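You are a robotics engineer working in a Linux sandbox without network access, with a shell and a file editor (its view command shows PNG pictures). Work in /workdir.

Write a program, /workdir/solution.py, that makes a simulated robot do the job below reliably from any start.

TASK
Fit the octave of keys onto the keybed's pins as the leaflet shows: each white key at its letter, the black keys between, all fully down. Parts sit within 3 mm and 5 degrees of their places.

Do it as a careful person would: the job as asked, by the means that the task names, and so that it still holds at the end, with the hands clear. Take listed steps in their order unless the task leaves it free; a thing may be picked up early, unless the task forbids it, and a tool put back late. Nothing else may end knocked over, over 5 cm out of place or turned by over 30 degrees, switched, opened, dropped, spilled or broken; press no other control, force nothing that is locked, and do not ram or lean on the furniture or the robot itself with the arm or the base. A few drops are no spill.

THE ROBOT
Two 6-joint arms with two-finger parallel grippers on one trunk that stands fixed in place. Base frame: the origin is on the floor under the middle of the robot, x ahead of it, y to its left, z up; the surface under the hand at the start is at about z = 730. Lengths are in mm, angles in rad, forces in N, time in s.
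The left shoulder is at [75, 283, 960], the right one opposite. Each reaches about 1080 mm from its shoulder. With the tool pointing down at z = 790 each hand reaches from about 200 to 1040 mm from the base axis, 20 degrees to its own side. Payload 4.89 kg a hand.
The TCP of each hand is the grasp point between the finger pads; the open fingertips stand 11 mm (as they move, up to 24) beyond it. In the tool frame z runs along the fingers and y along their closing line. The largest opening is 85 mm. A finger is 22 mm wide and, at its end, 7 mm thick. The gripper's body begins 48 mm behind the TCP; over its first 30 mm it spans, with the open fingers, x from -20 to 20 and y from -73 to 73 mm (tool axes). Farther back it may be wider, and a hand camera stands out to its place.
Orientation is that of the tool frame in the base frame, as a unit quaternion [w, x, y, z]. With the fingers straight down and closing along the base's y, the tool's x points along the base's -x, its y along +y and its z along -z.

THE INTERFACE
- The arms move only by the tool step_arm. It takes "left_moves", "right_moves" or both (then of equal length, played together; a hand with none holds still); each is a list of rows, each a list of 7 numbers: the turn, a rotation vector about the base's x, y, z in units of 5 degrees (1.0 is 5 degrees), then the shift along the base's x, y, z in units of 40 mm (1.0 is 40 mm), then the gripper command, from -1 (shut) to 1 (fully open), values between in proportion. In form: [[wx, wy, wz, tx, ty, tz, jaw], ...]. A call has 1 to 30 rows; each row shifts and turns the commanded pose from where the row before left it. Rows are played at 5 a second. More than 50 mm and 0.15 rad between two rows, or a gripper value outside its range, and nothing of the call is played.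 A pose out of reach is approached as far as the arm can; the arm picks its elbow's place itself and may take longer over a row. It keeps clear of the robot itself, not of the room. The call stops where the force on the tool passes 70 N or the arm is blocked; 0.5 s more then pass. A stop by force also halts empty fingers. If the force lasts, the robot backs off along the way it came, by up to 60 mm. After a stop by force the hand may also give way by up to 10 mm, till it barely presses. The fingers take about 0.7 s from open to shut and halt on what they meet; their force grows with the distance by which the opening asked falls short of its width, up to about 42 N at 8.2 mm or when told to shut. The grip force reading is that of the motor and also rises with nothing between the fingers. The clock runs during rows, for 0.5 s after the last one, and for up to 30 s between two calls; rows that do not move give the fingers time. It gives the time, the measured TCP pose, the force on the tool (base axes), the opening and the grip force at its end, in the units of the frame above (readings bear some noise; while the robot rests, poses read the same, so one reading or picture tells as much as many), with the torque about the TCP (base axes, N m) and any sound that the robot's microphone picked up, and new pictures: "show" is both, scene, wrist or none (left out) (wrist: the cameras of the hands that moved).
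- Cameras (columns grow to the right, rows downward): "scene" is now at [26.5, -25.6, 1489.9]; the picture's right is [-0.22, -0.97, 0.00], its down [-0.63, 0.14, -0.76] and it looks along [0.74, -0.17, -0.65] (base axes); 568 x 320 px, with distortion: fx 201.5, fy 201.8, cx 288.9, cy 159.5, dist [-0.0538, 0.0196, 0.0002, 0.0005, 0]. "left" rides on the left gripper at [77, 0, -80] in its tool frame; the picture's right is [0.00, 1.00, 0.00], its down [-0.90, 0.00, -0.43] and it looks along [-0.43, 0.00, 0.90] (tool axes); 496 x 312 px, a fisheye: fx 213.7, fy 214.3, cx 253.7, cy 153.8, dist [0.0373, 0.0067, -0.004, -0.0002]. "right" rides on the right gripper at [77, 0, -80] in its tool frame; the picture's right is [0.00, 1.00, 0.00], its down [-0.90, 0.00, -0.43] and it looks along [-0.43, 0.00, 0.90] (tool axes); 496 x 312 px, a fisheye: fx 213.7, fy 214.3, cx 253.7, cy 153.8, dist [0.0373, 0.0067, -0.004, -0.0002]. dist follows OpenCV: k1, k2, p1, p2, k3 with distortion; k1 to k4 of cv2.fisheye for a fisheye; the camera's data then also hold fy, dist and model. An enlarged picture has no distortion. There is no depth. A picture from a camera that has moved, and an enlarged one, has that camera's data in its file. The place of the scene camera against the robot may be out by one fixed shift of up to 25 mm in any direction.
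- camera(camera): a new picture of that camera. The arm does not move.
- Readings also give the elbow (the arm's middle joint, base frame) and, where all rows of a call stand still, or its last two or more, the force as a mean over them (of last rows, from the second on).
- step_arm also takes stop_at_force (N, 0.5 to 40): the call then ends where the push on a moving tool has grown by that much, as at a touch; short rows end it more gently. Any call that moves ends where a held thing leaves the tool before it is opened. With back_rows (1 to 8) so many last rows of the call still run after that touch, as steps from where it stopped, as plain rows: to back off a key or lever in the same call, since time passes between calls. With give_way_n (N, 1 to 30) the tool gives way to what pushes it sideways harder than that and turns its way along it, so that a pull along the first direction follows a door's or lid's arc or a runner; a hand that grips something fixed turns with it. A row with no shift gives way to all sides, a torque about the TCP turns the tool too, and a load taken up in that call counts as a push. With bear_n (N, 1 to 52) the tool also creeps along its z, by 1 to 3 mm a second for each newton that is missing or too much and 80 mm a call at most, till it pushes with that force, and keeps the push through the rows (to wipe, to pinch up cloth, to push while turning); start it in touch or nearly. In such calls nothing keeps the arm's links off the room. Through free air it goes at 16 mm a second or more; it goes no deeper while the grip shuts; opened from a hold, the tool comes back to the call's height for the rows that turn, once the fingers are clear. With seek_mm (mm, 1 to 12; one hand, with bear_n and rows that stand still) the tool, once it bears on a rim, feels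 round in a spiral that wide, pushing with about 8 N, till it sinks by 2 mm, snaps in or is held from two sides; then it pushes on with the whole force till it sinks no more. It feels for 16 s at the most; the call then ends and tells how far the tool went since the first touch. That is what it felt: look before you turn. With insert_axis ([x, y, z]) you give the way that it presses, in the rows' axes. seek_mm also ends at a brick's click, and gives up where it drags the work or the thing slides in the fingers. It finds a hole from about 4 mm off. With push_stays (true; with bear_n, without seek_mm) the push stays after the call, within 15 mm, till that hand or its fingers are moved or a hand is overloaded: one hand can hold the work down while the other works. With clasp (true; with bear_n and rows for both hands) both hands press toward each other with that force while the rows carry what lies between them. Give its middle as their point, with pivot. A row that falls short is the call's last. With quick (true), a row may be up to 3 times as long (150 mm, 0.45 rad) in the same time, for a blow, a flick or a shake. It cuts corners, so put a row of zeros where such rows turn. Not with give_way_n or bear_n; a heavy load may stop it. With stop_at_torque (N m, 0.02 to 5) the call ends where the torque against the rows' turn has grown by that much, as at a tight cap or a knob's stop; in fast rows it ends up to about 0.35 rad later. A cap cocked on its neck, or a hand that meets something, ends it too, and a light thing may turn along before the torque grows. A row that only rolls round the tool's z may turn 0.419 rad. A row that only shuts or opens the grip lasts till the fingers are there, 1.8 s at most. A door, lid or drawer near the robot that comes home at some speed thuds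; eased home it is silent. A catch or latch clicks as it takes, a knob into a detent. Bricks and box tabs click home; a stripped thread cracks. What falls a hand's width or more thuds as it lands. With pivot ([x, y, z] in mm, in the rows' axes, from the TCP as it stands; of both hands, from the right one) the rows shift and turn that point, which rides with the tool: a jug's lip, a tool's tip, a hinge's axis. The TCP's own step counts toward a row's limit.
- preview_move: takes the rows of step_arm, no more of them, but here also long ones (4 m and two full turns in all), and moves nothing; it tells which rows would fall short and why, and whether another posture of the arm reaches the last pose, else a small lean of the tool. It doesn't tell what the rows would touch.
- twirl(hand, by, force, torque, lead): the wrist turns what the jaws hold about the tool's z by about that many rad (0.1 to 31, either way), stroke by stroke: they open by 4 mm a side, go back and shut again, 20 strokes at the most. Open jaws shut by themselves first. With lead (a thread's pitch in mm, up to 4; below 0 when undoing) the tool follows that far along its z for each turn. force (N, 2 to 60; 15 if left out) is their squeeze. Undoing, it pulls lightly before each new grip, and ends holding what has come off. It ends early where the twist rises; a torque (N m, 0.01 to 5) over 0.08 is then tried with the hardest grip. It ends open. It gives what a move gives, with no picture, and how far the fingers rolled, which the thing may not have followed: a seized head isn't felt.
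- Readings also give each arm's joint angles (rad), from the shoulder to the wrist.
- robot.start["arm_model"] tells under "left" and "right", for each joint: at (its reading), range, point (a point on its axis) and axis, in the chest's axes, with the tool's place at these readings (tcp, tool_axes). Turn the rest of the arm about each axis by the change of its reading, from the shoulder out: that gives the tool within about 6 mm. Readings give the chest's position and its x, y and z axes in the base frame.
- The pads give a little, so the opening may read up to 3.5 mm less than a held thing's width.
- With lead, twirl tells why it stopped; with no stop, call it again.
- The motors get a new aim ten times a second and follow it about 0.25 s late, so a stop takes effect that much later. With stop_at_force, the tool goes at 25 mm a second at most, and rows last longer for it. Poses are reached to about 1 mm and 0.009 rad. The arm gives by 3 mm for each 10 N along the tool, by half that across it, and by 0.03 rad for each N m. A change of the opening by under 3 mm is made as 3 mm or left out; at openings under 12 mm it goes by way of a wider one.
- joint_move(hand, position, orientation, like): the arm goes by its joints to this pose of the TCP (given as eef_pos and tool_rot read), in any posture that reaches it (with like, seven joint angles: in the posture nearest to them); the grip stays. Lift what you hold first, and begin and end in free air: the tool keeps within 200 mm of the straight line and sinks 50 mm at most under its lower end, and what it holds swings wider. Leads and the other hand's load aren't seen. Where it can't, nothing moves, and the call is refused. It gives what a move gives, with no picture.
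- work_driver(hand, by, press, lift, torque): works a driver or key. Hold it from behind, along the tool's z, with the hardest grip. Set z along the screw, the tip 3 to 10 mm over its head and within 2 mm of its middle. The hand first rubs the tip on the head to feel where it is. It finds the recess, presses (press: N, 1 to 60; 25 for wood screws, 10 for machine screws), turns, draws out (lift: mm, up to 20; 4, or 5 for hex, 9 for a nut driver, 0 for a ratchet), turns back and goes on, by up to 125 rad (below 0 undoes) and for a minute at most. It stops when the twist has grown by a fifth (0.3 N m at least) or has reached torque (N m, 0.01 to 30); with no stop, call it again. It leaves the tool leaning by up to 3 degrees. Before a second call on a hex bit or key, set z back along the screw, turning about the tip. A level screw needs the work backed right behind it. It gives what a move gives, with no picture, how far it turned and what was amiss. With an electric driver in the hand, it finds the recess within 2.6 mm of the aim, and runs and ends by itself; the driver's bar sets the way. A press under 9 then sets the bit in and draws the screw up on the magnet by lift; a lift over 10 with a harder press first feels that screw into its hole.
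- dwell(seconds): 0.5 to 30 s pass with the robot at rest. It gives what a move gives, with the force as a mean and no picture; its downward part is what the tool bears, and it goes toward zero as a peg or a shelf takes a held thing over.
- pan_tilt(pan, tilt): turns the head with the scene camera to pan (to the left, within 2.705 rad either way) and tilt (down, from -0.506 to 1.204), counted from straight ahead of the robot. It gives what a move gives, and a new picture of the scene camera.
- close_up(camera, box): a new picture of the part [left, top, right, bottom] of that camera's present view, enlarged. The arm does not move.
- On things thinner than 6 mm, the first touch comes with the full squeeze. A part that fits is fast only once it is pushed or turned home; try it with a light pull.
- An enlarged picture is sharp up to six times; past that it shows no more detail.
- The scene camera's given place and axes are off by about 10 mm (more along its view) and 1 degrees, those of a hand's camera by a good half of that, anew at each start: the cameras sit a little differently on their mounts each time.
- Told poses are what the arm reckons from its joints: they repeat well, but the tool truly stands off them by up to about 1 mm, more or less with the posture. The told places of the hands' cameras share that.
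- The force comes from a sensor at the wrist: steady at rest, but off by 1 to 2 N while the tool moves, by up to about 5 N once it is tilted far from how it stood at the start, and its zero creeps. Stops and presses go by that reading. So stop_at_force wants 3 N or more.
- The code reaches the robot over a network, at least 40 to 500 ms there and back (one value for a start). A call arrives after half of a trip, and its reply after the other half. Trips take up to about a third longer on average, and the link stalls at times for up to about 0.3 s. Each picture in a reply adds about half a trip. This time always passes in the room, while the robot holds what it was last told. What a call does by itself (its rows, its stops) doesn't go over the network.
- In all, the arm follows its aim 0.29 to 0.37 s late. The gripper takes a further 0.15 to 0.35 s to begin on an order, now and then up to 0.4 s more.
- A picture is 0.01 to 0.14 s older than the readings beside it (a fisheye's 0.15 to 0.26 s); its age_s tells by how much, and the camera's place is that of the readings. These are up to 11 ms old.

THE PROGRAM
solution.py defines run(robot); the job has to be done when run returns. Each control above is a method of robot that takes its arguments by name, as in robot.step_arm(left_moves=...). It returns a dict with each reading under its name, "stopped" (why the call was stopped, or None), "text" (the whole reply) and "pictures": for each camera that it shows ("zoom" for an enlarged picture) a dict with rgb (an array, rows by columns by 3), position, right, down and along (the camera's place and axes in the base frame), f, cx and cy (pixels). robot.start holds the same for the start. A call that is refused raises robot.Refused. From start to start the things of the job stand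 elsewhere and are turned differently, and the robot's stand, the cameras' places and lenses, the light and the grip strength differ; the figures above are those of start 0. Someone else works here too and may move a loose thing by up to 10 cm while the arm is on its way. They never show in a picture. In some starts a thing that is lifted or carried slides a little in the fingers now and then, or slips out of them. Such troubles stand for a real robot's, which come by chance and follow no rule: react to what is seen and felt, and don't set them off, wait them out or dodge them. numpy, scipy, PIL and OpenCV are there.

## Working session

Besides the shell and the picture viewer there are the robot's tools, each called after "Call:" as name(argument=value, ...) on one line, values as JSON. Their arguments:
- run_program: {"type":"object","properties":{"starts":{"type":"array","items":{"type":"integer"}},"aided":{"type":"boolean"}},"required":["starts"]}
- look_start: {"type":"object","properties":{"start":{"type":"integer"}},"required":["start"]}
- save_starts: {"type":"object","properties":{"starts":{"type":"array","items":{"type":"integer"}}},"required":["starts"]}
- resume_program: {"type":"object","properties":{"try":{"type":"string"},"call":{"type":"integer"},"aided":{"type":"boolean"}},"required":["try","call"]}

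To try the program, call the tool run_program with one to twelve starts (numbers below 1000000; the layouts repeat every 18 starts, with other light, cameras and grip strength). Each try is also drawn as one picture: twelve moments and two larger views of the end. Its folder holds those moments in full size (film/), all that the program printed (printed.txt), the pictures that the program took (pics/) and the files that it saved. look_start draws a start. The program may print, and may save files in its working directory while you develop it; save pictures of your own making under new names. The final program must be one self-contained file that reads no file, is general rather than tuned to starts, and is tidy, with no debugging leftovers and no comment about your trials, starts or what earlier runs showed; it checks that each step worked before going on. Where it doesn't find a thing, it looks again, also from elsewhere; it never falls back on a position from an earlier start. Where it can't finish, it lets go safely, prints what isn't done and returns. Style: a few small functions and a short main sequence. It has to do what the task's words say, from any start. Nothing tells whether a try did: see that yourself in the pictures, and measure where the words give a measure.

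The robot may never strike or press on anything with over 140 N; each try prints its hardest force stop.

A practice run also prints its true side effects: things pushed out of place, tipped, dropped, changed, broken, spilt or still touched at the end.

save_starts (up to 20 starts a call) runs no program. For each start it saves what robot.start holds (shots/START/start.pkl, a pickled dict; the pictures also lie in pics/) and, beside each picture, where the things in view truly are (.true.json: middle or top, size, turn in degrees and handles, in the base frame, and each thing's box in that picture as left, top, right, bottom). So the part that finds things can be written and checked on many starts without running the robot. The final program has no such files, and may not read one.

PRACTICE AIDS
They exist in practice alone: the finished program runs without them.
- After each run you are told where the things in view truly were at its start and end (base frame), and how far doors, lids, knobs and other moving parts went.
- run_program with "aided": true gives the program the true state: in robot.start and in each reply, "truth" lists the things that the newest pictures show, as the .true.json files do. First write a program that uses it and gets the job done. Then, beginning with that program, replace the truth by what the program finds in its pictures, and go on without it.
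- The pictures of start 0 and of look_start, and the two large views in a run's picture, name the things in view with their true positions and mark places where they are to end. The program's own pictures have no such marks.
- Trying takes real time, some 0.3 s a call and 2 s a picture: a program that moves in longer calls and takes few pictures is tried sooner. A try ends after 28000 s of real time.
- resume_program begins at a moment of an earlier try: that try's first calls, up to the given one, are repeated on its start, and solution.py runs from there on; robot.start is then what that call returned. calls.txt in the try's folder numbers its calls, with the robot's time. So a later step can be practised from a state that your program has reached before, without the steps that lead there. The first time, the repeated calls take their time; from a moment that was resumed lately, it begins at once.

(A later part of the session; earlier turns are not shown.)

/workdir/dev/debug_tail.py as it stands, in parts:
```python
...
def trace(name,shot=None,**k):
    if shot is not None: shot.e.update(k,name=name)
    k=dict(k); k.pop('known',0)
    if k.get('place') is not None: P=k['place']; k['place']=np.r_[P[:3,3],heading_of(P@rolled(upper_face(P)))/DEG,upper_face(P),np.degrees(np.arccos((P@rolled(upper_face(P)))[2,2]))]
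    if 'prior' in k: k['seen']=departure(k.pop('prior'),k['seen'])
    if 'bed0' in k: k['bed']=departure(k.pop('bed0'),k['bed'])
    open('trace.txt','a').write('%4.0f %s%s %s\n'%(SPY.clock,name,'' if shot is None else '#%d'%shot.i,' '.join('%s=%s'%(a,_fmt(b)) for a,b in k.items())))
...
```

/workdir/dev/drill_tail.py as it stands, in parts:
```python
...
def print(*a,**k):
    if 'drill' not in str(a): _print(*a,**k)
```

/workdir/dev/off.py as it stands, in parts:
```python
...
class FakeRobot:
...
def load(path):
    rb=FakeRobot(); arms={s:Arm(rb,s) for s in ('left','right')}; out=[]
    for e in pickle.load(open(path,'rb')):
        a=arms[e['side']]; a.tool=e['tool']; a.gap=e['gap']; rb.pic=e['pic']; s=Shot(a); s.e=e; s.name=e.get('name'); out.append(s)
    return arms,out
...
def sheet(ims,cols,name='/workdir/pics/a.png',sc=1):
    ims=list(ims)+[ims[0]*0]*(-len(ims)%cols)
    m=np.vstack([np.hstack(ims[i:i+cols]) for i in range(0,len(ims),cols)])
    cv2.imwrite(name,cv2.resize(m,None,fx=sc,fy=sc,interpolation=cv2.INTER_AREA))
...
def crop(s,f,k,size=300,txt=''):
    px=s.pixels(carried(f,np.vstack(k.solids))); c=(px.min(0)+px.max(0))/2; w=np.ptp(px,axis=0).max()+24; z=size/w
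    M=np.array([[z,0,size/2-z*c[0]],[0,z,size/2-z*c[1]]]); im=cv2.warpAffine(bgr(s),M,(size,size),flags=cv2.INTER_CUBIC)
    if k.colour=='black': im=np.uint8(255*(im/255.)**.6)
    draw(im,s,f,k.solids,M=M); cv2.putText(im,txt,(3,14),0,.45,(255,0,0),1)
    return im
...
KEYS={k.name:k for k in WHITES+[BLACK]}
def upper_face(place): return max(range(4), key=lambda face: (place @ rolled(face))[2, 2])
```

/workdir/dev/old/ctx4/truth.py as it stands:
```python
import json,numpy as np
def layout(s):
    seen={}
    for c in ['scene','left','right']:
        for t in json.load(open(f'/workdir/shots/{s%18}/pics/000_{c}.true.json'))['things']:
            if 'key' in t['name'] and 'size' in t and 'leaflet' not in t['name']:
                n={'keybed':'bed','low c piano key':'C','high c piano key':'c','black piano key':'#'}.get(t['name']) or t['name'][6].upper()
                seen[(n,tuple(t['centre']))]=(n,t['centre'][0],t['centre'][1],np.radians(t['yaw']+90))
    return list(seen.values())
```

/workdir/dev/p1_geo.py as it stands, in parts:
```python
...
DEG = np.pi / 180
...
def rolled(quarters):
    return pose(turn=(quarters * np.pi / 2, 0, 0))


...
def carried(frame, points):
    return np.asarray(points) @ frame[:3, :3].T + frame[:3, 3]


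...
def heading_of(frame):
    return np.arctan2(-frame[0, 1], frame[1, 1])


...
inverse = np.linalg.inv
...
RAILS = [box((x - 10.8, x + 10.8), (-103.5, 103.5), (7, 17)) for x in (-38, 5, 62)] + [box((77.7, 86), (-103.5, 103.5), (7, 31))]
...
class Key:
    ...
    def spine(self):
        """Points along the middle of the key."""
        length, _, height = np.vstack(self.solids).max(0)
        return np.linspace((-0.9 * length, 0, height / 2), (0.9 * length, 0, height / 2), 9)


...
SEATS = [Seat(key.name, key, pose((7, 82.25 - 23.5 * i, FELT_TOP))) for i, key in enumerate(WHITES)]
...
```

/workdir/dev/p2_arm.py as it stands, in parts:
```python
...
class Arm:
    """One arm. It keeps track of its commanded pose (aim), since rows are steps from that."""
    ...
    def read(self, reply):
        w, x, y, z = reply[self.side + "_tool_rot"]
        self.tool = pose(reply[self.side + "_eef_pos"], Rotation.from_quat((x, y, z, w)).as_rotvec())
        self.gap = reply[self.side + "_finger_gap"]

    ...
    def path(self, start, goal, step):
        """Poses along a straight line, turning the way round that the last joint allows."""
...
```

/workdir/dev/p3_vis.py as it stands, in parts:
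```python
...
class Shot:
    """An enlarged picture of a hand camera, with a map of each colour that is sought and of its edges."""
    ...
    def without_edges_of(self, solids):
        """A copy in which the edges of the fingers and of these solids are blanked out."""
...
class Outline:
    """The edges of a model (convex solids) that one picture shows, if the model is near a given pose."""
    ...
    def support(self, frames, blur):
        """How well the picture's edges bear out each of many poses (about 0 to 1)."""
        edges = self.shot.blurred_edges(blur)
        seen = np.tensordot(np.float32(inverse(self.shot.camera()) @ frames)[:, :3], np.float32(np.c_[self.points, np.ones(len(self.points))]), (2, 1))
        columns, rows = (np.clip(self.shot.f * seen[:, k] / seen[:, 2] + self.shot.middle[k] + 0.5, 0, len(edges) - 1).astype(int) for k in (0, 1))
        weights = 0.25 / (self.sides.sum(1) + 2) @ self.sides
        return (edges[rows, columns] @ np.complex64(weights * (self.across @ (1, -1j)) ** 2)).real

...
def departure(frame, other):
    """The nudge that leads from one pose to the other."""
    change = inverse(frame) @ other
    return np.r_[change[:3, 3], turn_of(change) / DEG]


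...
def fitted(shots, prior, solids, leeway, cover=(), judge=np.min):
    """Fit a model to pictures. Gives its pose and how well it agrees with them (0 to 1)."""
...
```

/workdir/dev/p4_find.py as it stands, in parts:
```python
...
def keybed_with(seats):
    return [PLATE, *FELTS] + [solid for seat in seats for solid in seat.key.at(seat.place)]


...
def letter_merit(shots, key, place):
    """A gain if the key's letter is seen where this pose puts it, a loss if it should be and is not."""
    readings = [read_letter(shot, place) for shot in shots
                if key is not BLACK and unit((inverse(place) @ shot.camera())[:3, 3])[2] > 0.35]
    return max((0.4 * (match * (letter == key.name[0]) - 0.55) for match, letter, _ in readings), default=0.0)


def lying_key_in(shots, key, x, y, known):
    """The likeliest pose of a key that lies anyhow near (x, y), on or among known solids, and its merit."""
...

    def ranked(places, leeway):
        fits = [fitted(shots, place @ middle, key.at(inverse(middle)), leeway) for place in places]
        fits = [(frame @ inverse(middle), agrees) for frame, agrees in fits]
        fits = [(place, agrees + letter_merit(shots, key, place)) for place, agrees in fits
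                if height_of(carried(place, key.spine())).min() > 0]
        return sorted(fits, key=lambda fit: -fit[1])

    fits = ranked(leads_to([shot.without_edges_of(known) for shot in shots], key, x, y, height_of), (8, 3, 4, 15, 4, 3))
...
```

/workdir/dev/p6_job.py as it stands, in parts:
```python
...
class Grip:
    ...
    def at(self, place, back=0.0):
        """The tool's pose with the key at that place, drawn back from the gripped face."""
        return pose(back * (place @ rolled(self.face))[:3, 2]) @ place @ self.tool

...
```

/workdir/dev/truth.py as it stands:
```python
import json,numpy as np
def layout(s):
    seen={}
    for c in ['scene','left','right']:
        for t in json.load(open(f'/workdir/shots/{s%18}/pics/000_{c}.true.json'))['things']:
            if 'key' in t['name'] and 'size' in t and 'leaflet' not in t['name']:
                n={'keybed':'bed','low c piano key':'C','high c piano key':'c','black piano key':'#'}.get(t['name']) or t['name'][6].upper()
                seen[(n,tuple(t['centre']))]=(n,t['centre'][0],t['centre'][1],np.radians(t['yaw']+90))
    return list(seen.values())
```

View /workdir/pics/a.png

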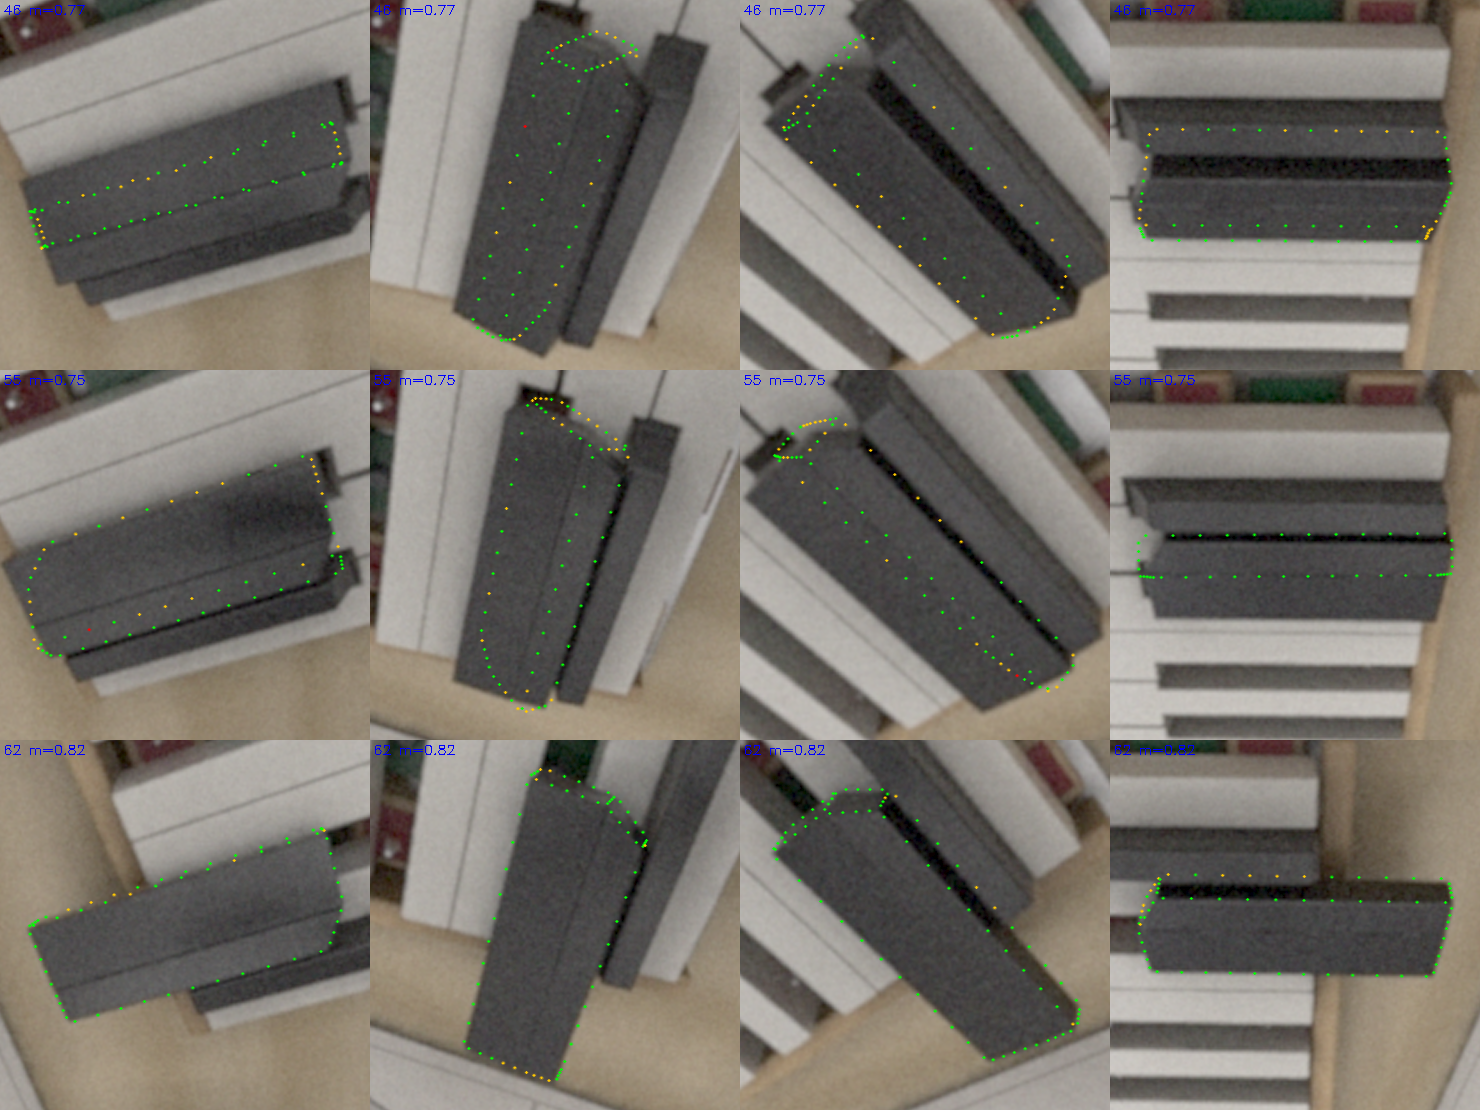

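```bash
cd /workdir; export OMP_NUM_THREADS=1; cat > dev/mkly.py <<'E'
# collect the logged lying searches into small pickles
import pickle,glob,os
os.makedirs('/workdir/dev/ly',exist_ok=True); n=0
for r in sorted(glob.glob('/workdir/runs/01[4-9]_start*')+glob.glob('/workdir/runs/02*_start*')):
    if r.endswith('014_start12') or not os.path.exists(r+'/log.pkl'): continue
    L=pickle.load(open(r+'/log.pkl','rb'))
    for i,e in enumerate(L):
        if e['name']=='lying':
            nxt=next((x for x in L[i+1:i+6] if x['name'] in('hover',) and x['key']==e['key']),None)
            pickle.dump(dict(shots=L[i-e['n']+1:i+1],hover=nxt and (nxt['seen'],nxt['agrees'])),open('/workdir/dev/ly/%s_%03d.pkl'%(r.split('/')[-1].replace('_start','_'),i),'wb')); n+=1
print(n)
E
python3 dev/mkly.py; cat >> dev/off.py <<'E'
def loadly(f):
    d=pickle.load(open(f,'rb')); rb=FakeRobot(); out=[]
    for e in d['shots']:
        a=Arm(rb,e['side']); a.tool=e['tool']; a.gap=e['gap']; a.mount=e['mount']; rb.pic=e['pic']; s=Shot(a); s.e=e; out.append(s)
    return out,out[-1].e,d['hover']
E
cat > dev/t29.py <<'E'
exec(open('/workdir/dev/off.py').read())
for f in sorted(glob.glob('/workdir/dev/ly/*.pkl')):
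    shots,e,hov=loadly(f)
    if e['place'] is None: continue
    k=KEYS[e['key']]; P=e['place']
    sup=[np.mean([Outline(s,P,k.solids).support(P[None],b)[0] for s in ss]) for ss,b in ((shots,.6),(shots,1.2),([s.without_edges_of(e['known']) for s in shots],.6))]
    ok='?' if hov is None else 'ok' if np.linalg.norm((hov[0]-P)[:3,3])<4 and hov[1]>.68 and (hov[0][:3,:3].T@P[:3,:3]).trace()>2.9 else 'NO'
    print(f.split('/')[-1][:-4],e['key'][:5],e['n'],'%.2f'%e['merit'],np.array(sup),ok,'z=%.0f'%P[2,3])
E
python3 dev/t29.py > /tmp/t29.txt; grep black /tmp/t29.txt; grep -v black /tmp/t29.txt | awk '$4<0.97'
```

```text
116
015_11_053 black 3 0.86 [0.55 0.47 0.29] ok z=774
015_11_058 black 3 0.92 [0.75 0.65 0.75] NO z=730
015_11_062 black 3 0.92 [0.72 0.63 0.72] NO z=730
015_11_069 black 3 0.91 [0.74 0.65 0.74] ok z=731
015_11_076 black 3 0.86 [0.67 0.6  0.66] ok z=736
015_11_081 black 3 0.91 [0.74 0.65 0.74] NO z=730
015_11_088 black 3 0.79 [0.56 0.49 0.49] ok z=736
015_11_092 black 4 0.83 [0.61 0.54 0.56] ok z=736
015_11_097 black 3 0.91 [0.74 0.65 0.74] ok z=730
015_11_104 black 3 0.84 [0.54 0.47 0.37] ok z=783
015_11_109 black 3 0.90 [0.73 0.64 0.73] ok z=730
015_12_109 black 3 0.66 [0.4  0.36 0.35] NO z=745
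015_12_113 black 4 0.79 [0.59 0.52 0.49] ok z=745
015_12_118 black 3 0.92 [0.75 0.65 0.75] NO z=730
015_12_122 black 3 0.95 [0.75 0.65 0.75] ok z=730
015_12_130 black 3 0.95 [0.63 0.52 0.4 ] ok z=769
015_12_136 black 3 0.94 [0.75 0.65 0.75] ok z=730
015_12_141 black 3 0.91 [0.72 0.64 0.72] ok z=736
015_12_146 black 3 0.91 [0.74 0.64 0.74] ok z=731
015_12_151 black 3 0.94 [0.77 0.66 0.77] ok z=730
015_12_158 black 3 0.91 [0.68 0.58 0.4 ] ok z=769
015_12_164 black 3 0.94 [0.76 0.65 0.76] ok z=731
015_12_169 black 3 0.92 [0.76 0.65 0.76] ok z=730
015_12_177 black 3 0.68 [0.42 0.38 0.22] ? z=756
015_12_181 black 4 0.82 [0.56 0.49 0.3 ] ? z=749
015_12_226 black 3 0.73 [0.53 0.46 0.25] ? z=749
015_12_230 black 4 0.83 [0.58 0.5  0.31] ? z=749
015_13_063 black 3 0.90 [0.71 0.6  0.7 ] ok z=731
015_13_070 black 3 0.86 [0.7  0.61 0.7 ] ok z=736
015_13_075 black 3 0.91 [0.73 0.63 0.73] NO z=730
015_13_082 black 3 0.90 [0.75 0.64 0.6 ] ok z=769
015_13_089 black 3 0.87 [0.58 0.51 0.24] ok z=768
015_13_094 black 3 0.83 [0.61 0.53 0.3 ] ok z=767
015_13_099 black 3 0.86 [0.63 0.54 0.32] ok z=767
015_13_104 black 3 0.80 [0.59 0.52 0.24] ok z=767
015_13_108 black 4 0.93 [0.6  0.52 0.32] ok z=767
015_13_113 black 3 0.85 [0.62 0.54 0.29] ok z=768
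015_13_118 black 3 0.83 [0.58 0.5  0.28] ok z=768
015_13_123 black 3 0.82 [0.6  0.52 0.31] ok z=768
015_14_060 black 3 0.88 [0.73 0.65 0.73] ok z=736
015_14_065 black 3 0.91 [0.74 0.64 0.74] ok z=730
015_14_072 black 3 0.90 [0.55 0.48 0.33] ok z=769
015_14_081 black 3 0.83 [0.64 0.57 0.64] ok z=735
015_14_086 black 3 0.94 [0.74 0.65 0.74] ok z=730
016_13_002 black 3 0.90 [0.6  0.52 0.25] ? z=768
016_13_034 black 3 0.85 [0.57 0.48 0.42] ok z=767
016_13_038 black 3 0.89 [0.75 0.65 0.75] NO z=731
017_56_042 black 3 0.73 [0.28 0.25 0.17] NO z=759
017_56_046 black 4 0.77 [0.25 0.22 0.19] NO z=758
017_56_051 black 3 0.65 [0.5  0.46 0.22] ? z=777
017_56_055 black 4 0.75 [0.29 0.27 0.08] ? z=783
017_56_058 black 3 0.71 [0.22 0.2  0.2 ] NO z=758
017_56_062 black 4 0.82 [0.61 0.54 0.49] ok z=771
017_56_068 black 3 0.86 [0.67 0.6  0.67] NO z=737
017_56_073 black 3 0.82 [0.69 0.62 0.69] ok z=736
017_56_077 black 4 0.90 [0.7  0.64 0.7 ] ok z=737
017_56_082 black 3 0.92 [0.72 0.64 0.72] NO z=730
017_56_091 black 3 0.89 [0.71 0.63 0.71] ok z=730
017_61_042 black 3 0.91 [0.73 0.63 0.73] NO z=730
015_11_037 A 3 0.95 [0.71 0.61 0.39] ok z=759
015_12_034 E 3 0.96 [0.65 0.56 0.65] ok z=730
015_12_043 F 3 0.76 [0.67 0.59 0.67] ok z=750
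015_12_047 F 4 0.92 [0.69 0.61 0.69] ok z=750
015_13_030 D 3 0.60 [0.56 0.49 0.48] ok z=741
015_13_034 D 4 0.73 [0.57 0.49 0.49] ok z=741
015_14_022 D 3 0.87 [0.64 0.54 0.39] ok z=774
015_14_027 D 3 0.89 [0.67 0.56 0.67] ok z=750
017_58_024 E 3 0.95 [0.64 0.56 0.64] ok z=730
017_58_035 A 3 0.94 [0.69 0.56 0.69] ok z=731
017_63_021 C 3 0.36 [0.1  0.1  0.09] ? z=764
017_63_048 C 3 0.37 [0.14 0.14 0.15] ? z=735
017_63_051 C 3 0.47 [0.13 0.11 0.08] NO z=750
017_63_054 C 3 0.87 [0.72 0.59 0.63] NO z=760
017_63_059 C 3 0.77 [0.66 0.55 0.66] ok z=750
017_63_063 C 4 0.94 [0.71 0.59 0.71] ok z=750
```

```bash
cd /workdir; export OMP_NUM_THREADS=1; cat > dev/t30.py <<'E'
exec(open('/workdir/dev/off.py').read())
from collections import defaultdict
D=defaultdict(list)
def sup(s,P,solids,cover=()): return Outline(s,P,solids,cover).support(P[None],.6)[0]
for r in sorted(glob.glob('/workdir/runs/017_*')+glob.glob('/workdir/runs/015_*')):
    L=pickle.load(open(r+'/log.pkl','rb')); rb=FakeRobot()
    for i,e in enumerate(L):
        if e['name'] not in('hover','seat','end'): continue
        a=Arm(rb,e['side']); a.tool=e['tool']; a.gap=e['gap']; a.mount=e['mount']; rb.pic=e['pic']; s=Shot(a); tag=r[-11:].replace('_start',':')+'#%d'%i
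        if e['name']=='end':
            for seat in SEATS:
                cover=[x for o in SEATS if o is not seat for x in o.key.at(e['bed']@o.place)]
                D['end '+seat.key.colour].append((sup(s,e['bed']@seat.place,seat.key.solids,cover),0,tag))
            continue
        k=KEYS[e['key']]; D[e['name']+' '+k.colour].append((sup(s,e['seen'],k.solids),e['agrees'],tag))
        if e['name']=='seat': D['bed'].append((sup(s,e['bed'],keybed_with(SEATS[:e['filled']]),[*k.at(e['seen']),*carried(e['bed'],RAILS)]),e['sure'],tag))
for k,v in D.items():
    v.sort(); print(k,len(v),np.percentile([x[0] for x in v],[5,50,95]),' '.join('%.2f/%.2f %s'%x for x in v[:7]))
E
python3 dev/t30.py
```

```text
hover white 164 [0.71 0.78 0.8 ] 0.18/0.26 017:63#55 0.40/0.98 015:13#35 0.48/0.83 015:14#23 0.49/0.89 015:12#98 0.58/0.98 017:63#93 0.61/0.86 015:12#83 0.69/0.89 015:12#57
seat white 138 [0.41 0.62 0.72] 0.34/0.93 015:12#37 0.35/0.96 015:12#17 0.36/0.93 015:12#76 0.37/0.93 015:12#38 0.38/0.93 015:12#55 0.39/0.95 015:12#56 0.40/0.92 015:12#77
bed 220 [0.73 0.81 0.86] 0.55/0.94 017:62#41 0.61/0.98 015:12#153 0.63/0.91 017:63#71 0.64/0.90 015:12#104 0.66/0.84 017:56#21 0.67/0.98 015:12#132 0.68/0.79 015:12#18
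hover black 123 [0.5  0.76 0.81] 0.31/0.68 017:56#47 0.46/0.70 015:13#114 0.46/0.78 015:13#100 0.47/0.97 015:11#54 0.47/0.83 015:12#114 0.49/0.80 015:12#131 0.50/0.90 017:56#63
seat black 82 [0.6  0.69 0.76] 0.51/0.94 017:52#39 0.56/0.85 017:54#44 0.57/0.97 017:58#49 0.58/0.96 017:53#40 0.60/0.86 017:52#41 0.61/0.97 017:56#86 0.62/0.95 017:53#42
end white 128 [0.48 0.66 0.73] 0.43/0.00 017:55#45 0.45/0.00 017:53#51 0.46/0.00 017:61#50 0.47/0.00 017:53#51 0.47/0.00 017:58#53 0.47/0.00 017:62#51 0.48/0.00 017:58#53
end black 80 [0.49 0.6  0.69] 0.41/0.00 015:14#90 0.46/0.00 015:12#232 0.47/0.00 017:57#50 0.48/0.00 017:57#50 0.49/0.00 015:12#173 0.50/0.00 017:64#52 0.52/0.00 017:64#52
```

```bash
cd /workdir; export OMP_NUM_THREADS=1; python3 - <<'E'
def sub(f,a,b):
    s=open(f).read(); assert s.count(a)==1,(f,a,s.count(a)); open(f,'w').write(s.replace(a,b))
f='dev/p4_find.py'
sub(f,'''    def ranked(places, leeway):
        fits = [fitted(shots, place @ middle, key.at(inverse(middle)), leeway) for place in places]
        fits = [(frame @ inverse(middle), agrees) for frame, agrees in fits]
        fits = [(place, agrees + letter_merit(shots, key, place)) for place, agrees in fits
                if height_of(carried(place, key.spine())).min() > 0]
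        return sorted(fits, key=lambda fit: -fit[1])
''','''    def judged(guess, leeway):
        frame, agrees = fitted(shots, guess @ middle, key.at(inverse(middle)), leeway)
        place = frame @ inverse(middle)
        support = np.mean([Outline(shot, place, key.solids).support(place[None], 0.6) for shot in shots])   # grain gives none
        return place, min(agrees, 1.5 * support) + letter_merit(shots, key, place)

    def ranked(guesses, leeway):
        fits = sorted((judged(guess, leeway) for guess in guesses), key=lambda fit: -fit[1])
        return [(place, merit) for place, merit in fits if height_of(carried(place, key.spine())).min() > 0]
''')
E
cat > dev/t31.py <<'E'
exec(open('/workdir/dev/off.py').read())
fs=sorted(glob.glob('/workdir/dev/ly/*.pkl')); part=int(sys.argv[1]); fs=[f for f in fs if len(sys.argv)<3 or any(a in f for a in sys.argv[2:])]
for f in fs[part::2]:
    shots,e,hov=loadly(f); k=KEYS[e['key']]
    if len(sys.argv)<3 and abs(e['place'][0,3]-530)<4 and e['merit']>.88: continue
    t=time.time(); P,m=lying_key_in(shots,k,e['x'],e['y'],e['known'])
    same=P is not None and (abs(departure(e['place'],P))<(4,4,4,8,5,5)).all()
    print(f.split('/')[-1][:-4],e['key'][:5],e['n'],'%.2f -> %.2f'%(e['merit'],m),'same' if same else 'DIFF %s h=%.0f face %d tilt %.0f'%(P[:3,3].round(),heading_of(P@rolled(upper_face(P)))/DEG,upper_face(P),np.degrees(np.arccos((P@rolled(upper_face(P)))[2,2]))),'%.0fs'%(time.time()-t),flush=True)
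E
(python3 dev/t31.py 0 > /tmp/a0.txt & python3 dev/t31.py 1 > /tmp/a1.txt; wait); sort /tmp/a0.txt /tmp/a1.txt | awk '$7!="same" || $6<0.84'; cat /tmp/a0.txt /tmp/a1.txt | wc -l
```

```text
Still running in the background as job /tmp/bash_jobs.1000/97091301a374 (pid 4823).
```

```bash
cat /tmp/bash_jobs.1000/97091301a374/stdout /tmp/bash_jobs.1000/97091301a374/stderr
```

```text
015_11_046 C (hi 3 1.03 -> 1.03 same 14s
015_11_053 black 3 0.86 -> 0.83 same 11s
015_11_088 black 3 0.79 -> 0.79 same 13s
015_11_092 black 4 0.83 -> 0.83 same 13s
015_11_104 black 3 0.84 -> 0.82 same 12s
015_12_043 F 3 0.76 -> 0.76 same 12s
015_12_093 C (hi 3 0.71 -> 0.71 same 15s
015_12_097 C (hi 4 0.76 -> 0.76 same 15s
015_12_109 black 3 0.66 -> 0.65 DIFF [822.  28. 745.] h=70 face 1 tilt 13 10s
015_12_113 black 4 0.79 -> 0.78 same 14s
015_12_177 black 3 0.68 -> 0.63 same 11s
015_12_181 black 4 0.82 -> 0.82 same 13s
015_12_226 black 3 0.73 -> 0.73 same 12s
015_12_230 black 4 0.83 -> 0.83 same 14s
015_13_030 D 3 0.60 -> 0.60 same 13s
015_13_034 D 4 0.73 -> 0.73 same 17s
015_13_094 black 3 0.83 -> 0.83 same 11s
015_13_104 black 3 0.80 -> 0.81 same 12s
015_13_118 black 3 0.83 -> 0.83 same 11s
015_13_123 black 3 0.82 -> 0.82 same 11s
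015_14_022 D 3 0.87 -> 0.87 DIFF [725.  62. 765.] h=95 face 3 tilt 29 13s
015_14_072 black 3 0.90 -> 0.83 same 12s
015_14_081 black 3 0.83 -> 0.83 same 11s
017_56_042 black 3 0.73 -> 0.72 DIFF [869. 105. 768.] h=9 face 1 tilt 24 11s
017_56_046 black 4 0.77 -> 0.70 DIFF [869. 104. 769.] h=10 face 1 tilt 24 23s
017_56_051 black 3 0.65 -> 0.65 same 12s
017_56_055 black 4 0.75 -> 0.70 DIFF [869. 104. 772.] h=10 face 1 tilt 10 14s
017_56_058 black 3 0.71 -> 0.75 DIFF [904. 110. 770.] h=-170 face 3 tilt 16 12s
017_56_062 black 4 0.82 -> 0.82 same 18s
017_56_073 black 3 0.82 -> 0.82 same 11s
017_63_021 C 3 0.36 -> 0.35 DIFF [939.   0. 777.] h=87 face 2 tilt 45 21s
017_63_048 C 3 0.37 -> 0.35 DIFF [968. -16. 735.] h=99 face 0 tilt 41 17s
017_63_051 C 3 0.47 -> 0.41 DIFF [725.  96. 745.] h=86 face 3 tilt 5 20s
017_63_059 C 3 0.77 -> 0.77 same 20s
017_63_088 C (hi 3 0.82 -> 0.82 same 20s
017_63_092 C (hi 4 0.97 -> 0.97 same 33s
82
```

```bash
cd /workdir; export OMP_NUM_THREADS=1; cat > dev/t32.py <<'E'
exec(open('/workdir/dev/off.py').read())
ims=[]
for a in sys.argv[1:]:
    shots,e,hov=loadly('/workdir/dev/ly/%s.pkl'%a); k=KEYS[e['key']]
    P,m=lying_key_in(shots,k,e['x'],e['y'],e['known']); print(departure(e['place'],P))
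    for Q,mm,t in ((e['place'],e['merit'],'old'),(P,m,'new')):
        row=[crop(s,Q,k,370,'%s %.2f'%(t,mm)) for s in shots]; ims+=row+[row[0]*0]*(4-len(row))
sheet(ims,4)
E
python3 dev/t32.py 015_14_022 017_56_046; grep -A6 "lying#22" runs/015_start14/trace.txt | cut -c1-150
```

```text
[   0.   -0.   20. -180.   -0.    0.]
[   2.43   15.27   20.33    2.11 -129.55  124.87]
 146 lying#22 x=724.34 y=48.33 key=D n=3 merit=0.87 place=[742.1 63.3 774.4 95.0 1.0 28.6]
 146 survey n=12
 146 plan key=D arm=left face=1 x=16 opening=30.00 suits=False
 160 hover#23 key=D seen=[0.0 -0.2 -0.1 0.0 -0.1 -0.0] agrees=0.83
 166 grasp gap=20.00 width=20.00 off=[-0.3 0.4 -0.4 0.2 -0.2 0.1]
 167 hand over heading=180 flip=0 x=-32
 186 meeting#24 key=D seen=[0.0 0.0 0.0 0.0 -0.0 -0.0]
```

View /workdir/pics/a.png

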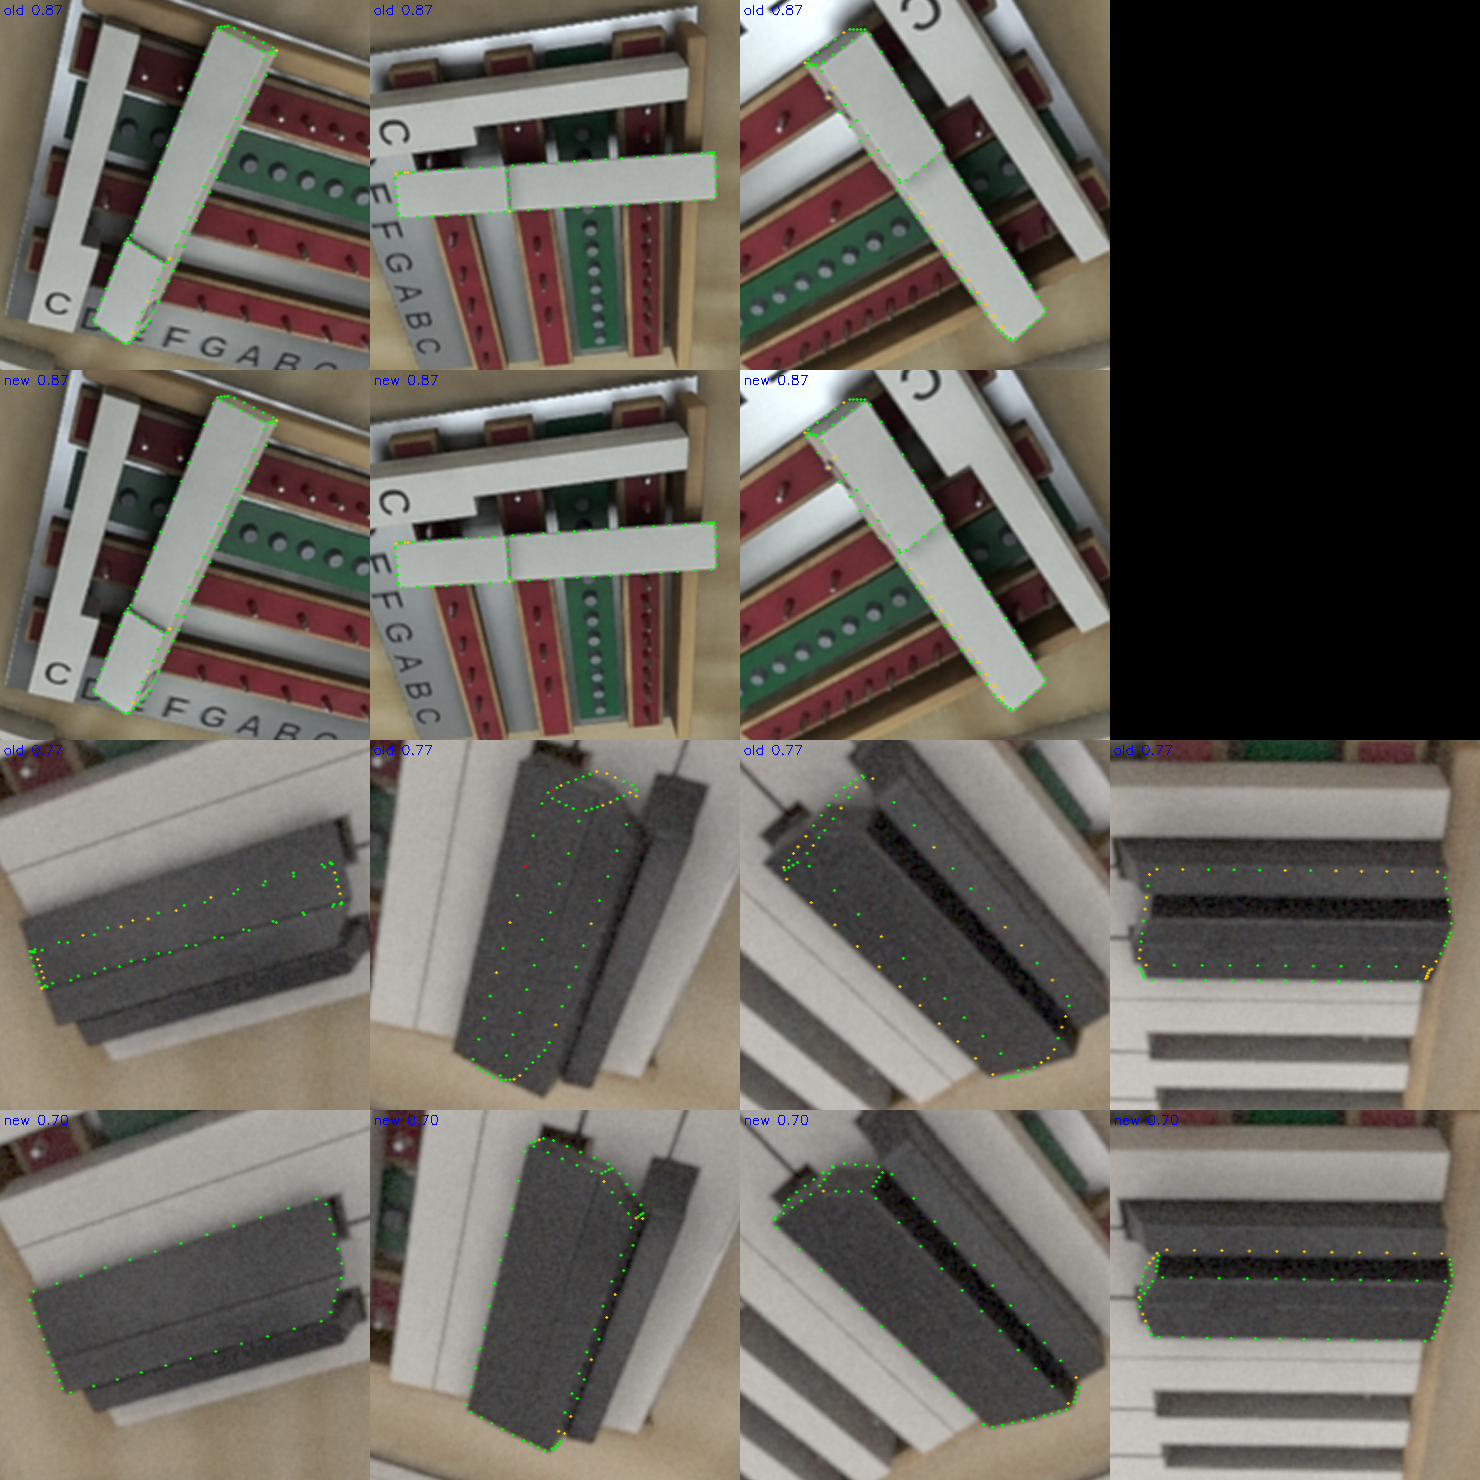

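```bash
cd /workdir; python3 - <<'E'
import json
for s in (0,12):
  seen={}
  for c in ['scene','left','right']:
    for t in json.load(open(f'shots/{s}/pics/000_{c}.true.json'))['things']:
        if 'piano' not in t['name']: seen[(t['name'],str(t.get('centre') or t.get('top')))]={k:v for k,v in t.items() if k not in('box','name','handles')}
  print(s)
  for (n,_),v in list(seen.items())[:26]: print('  ',n,str(v)[:130])
E
```

```text
0
   keybed {'centre': [807.0, 118.0, 746.0], 'size': [215.0, 178.0, 32.0], 'yaw': -106.0, 'tilt': 0, 'foot_top_z': [730.0, 762.0]}
   green jack plug {'centre': [654.0, -340.0, 737.0], 'size': [14.0, 14.0, 72.0], 'yaw': -90.0, 'tilt': 90, 'foot_top_z': [730.0, 744.0]}
   green jack plug {'centre': [654.0, -380.0, 737.0], 'size': [14.0, 14.0, 72.0], 'yaw': -90.0, 'tilt': 90, 'foot_top_z': [730.0, 744.0]}
12
   keybed {'centre': [813.0, 173.0, 746.0], 'size': [215.0, 178.0, 32.0], 'yaw': 84.0, 'tilt': 0, 'foot_top_z': [730.0, 762.0]}
   green jack plug {'centre': [654.0, -290.0, 737.0], 'size': [14.0, 14.0, 72.0], 'yaw': -90.0, 'tilt': 90, 'foot_top_z': [730.0, 744.0]}
   envelope module {'centre': [758.0, 575.0, 753.0], 'size': [50.0, 128.0, 47.0], 'yaw': -89.0, 'tilt': 0, 'foot_top_z': [730.0, 777.0]}
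```

View /workdir/runs/017_start63/film.png

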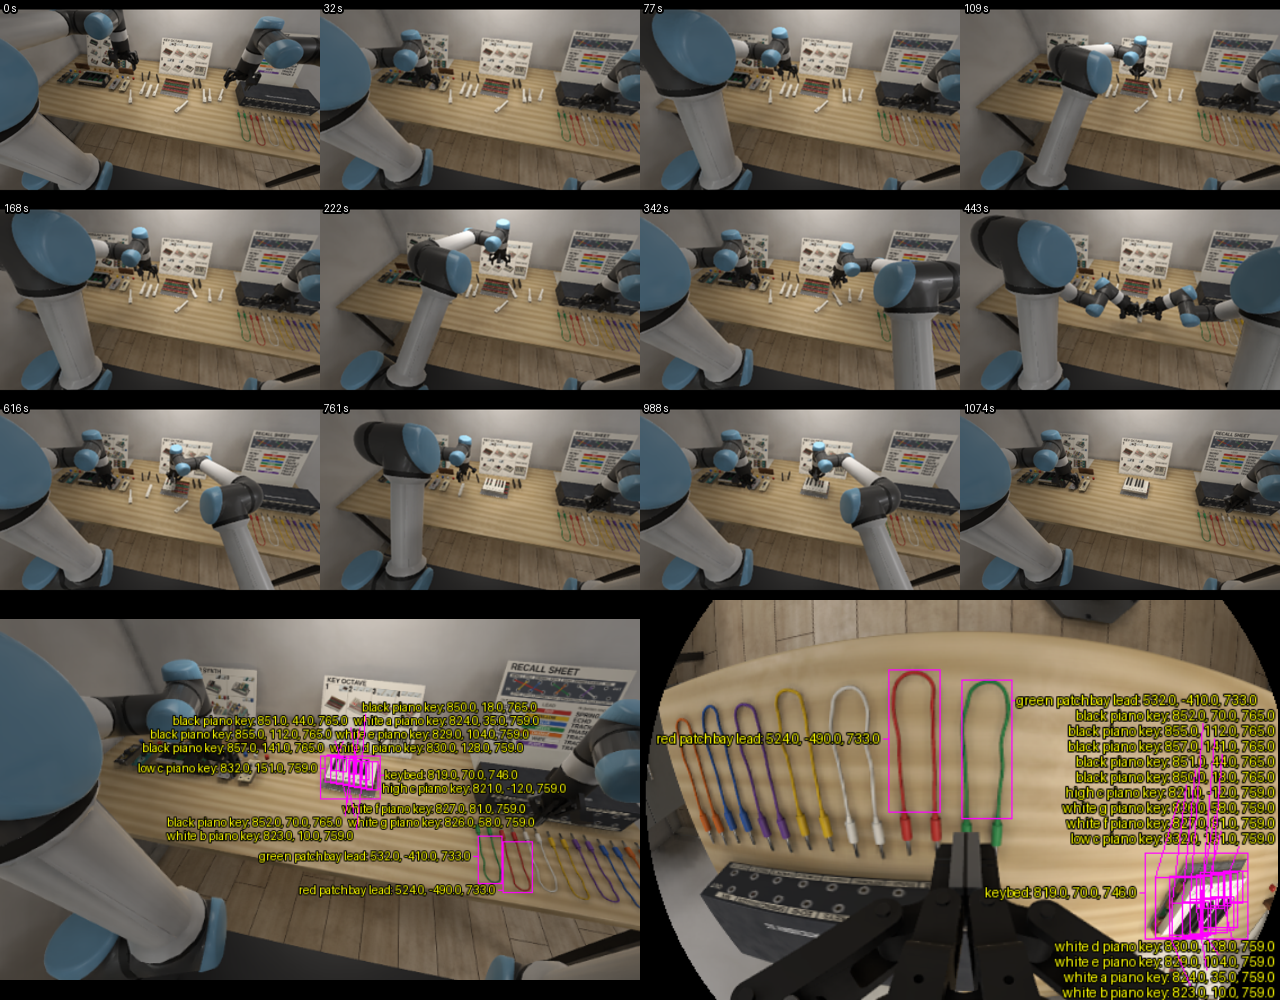

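```bash
cd /workdir; ls; ls dev; cat dev/build.sh; wc -l dev/p*.py
```

```text
dev
pics
runs
shots
solution.py
start0
ba.pkl
ba.py
base.py
build.sh
collect2_tail.py
collect_tail.py
debug_tail.py
drill.sh
drill_tail.py
drop_tail.py
he.py
keys0.py
keys1.py
letters.pkl
ly
lying.py
mkly.py
mont.py
off.py
old
ortho0.py
p1_geo.py
p2_arm.py
p3_vis.py
p4_find.py
p5_bench.py
p6_job.py
pins.py
reach.py
resume.py
sfm.pkl
sfm.py
t1.py
t10.py
t11.py
t12.py
t13.py
t14.py
t15.py
t16.py
t17.py
t18.py
t2.py
t20.py
t21.py
t22.py
t23.py
t24.py
t25.py
t26.py
t27.py
t28.py
t29.py
t3.py
t30.py
t31.py
t32.py
t4.py
t5.py
t6.py
t7.py
t8.py
t9.py
truth.py
v1.py
v2.py
#!/bin/bash
# build.sh [debug]
cd /workdir
if [ "$1" = debug ]; then cat dev/p[0-9]_*.py dev/debug_tail.py > solution.py
else cat dev/p[0-9]_*.py | grep -v '^ *trace(' > solution.py; fi
python3 -m py_compile solution.py && rm -rf __pycache__; wc -l solution.py
  124 dev/p1_geo.py
  106 dev/p2_arm.py
  250 dev/p3_vis.py
  174 dev/p4_find.py
  159 dev/p5_bench.py
  316 dev/p6_job.py
   37 dev/pins.py
 1166 total
```

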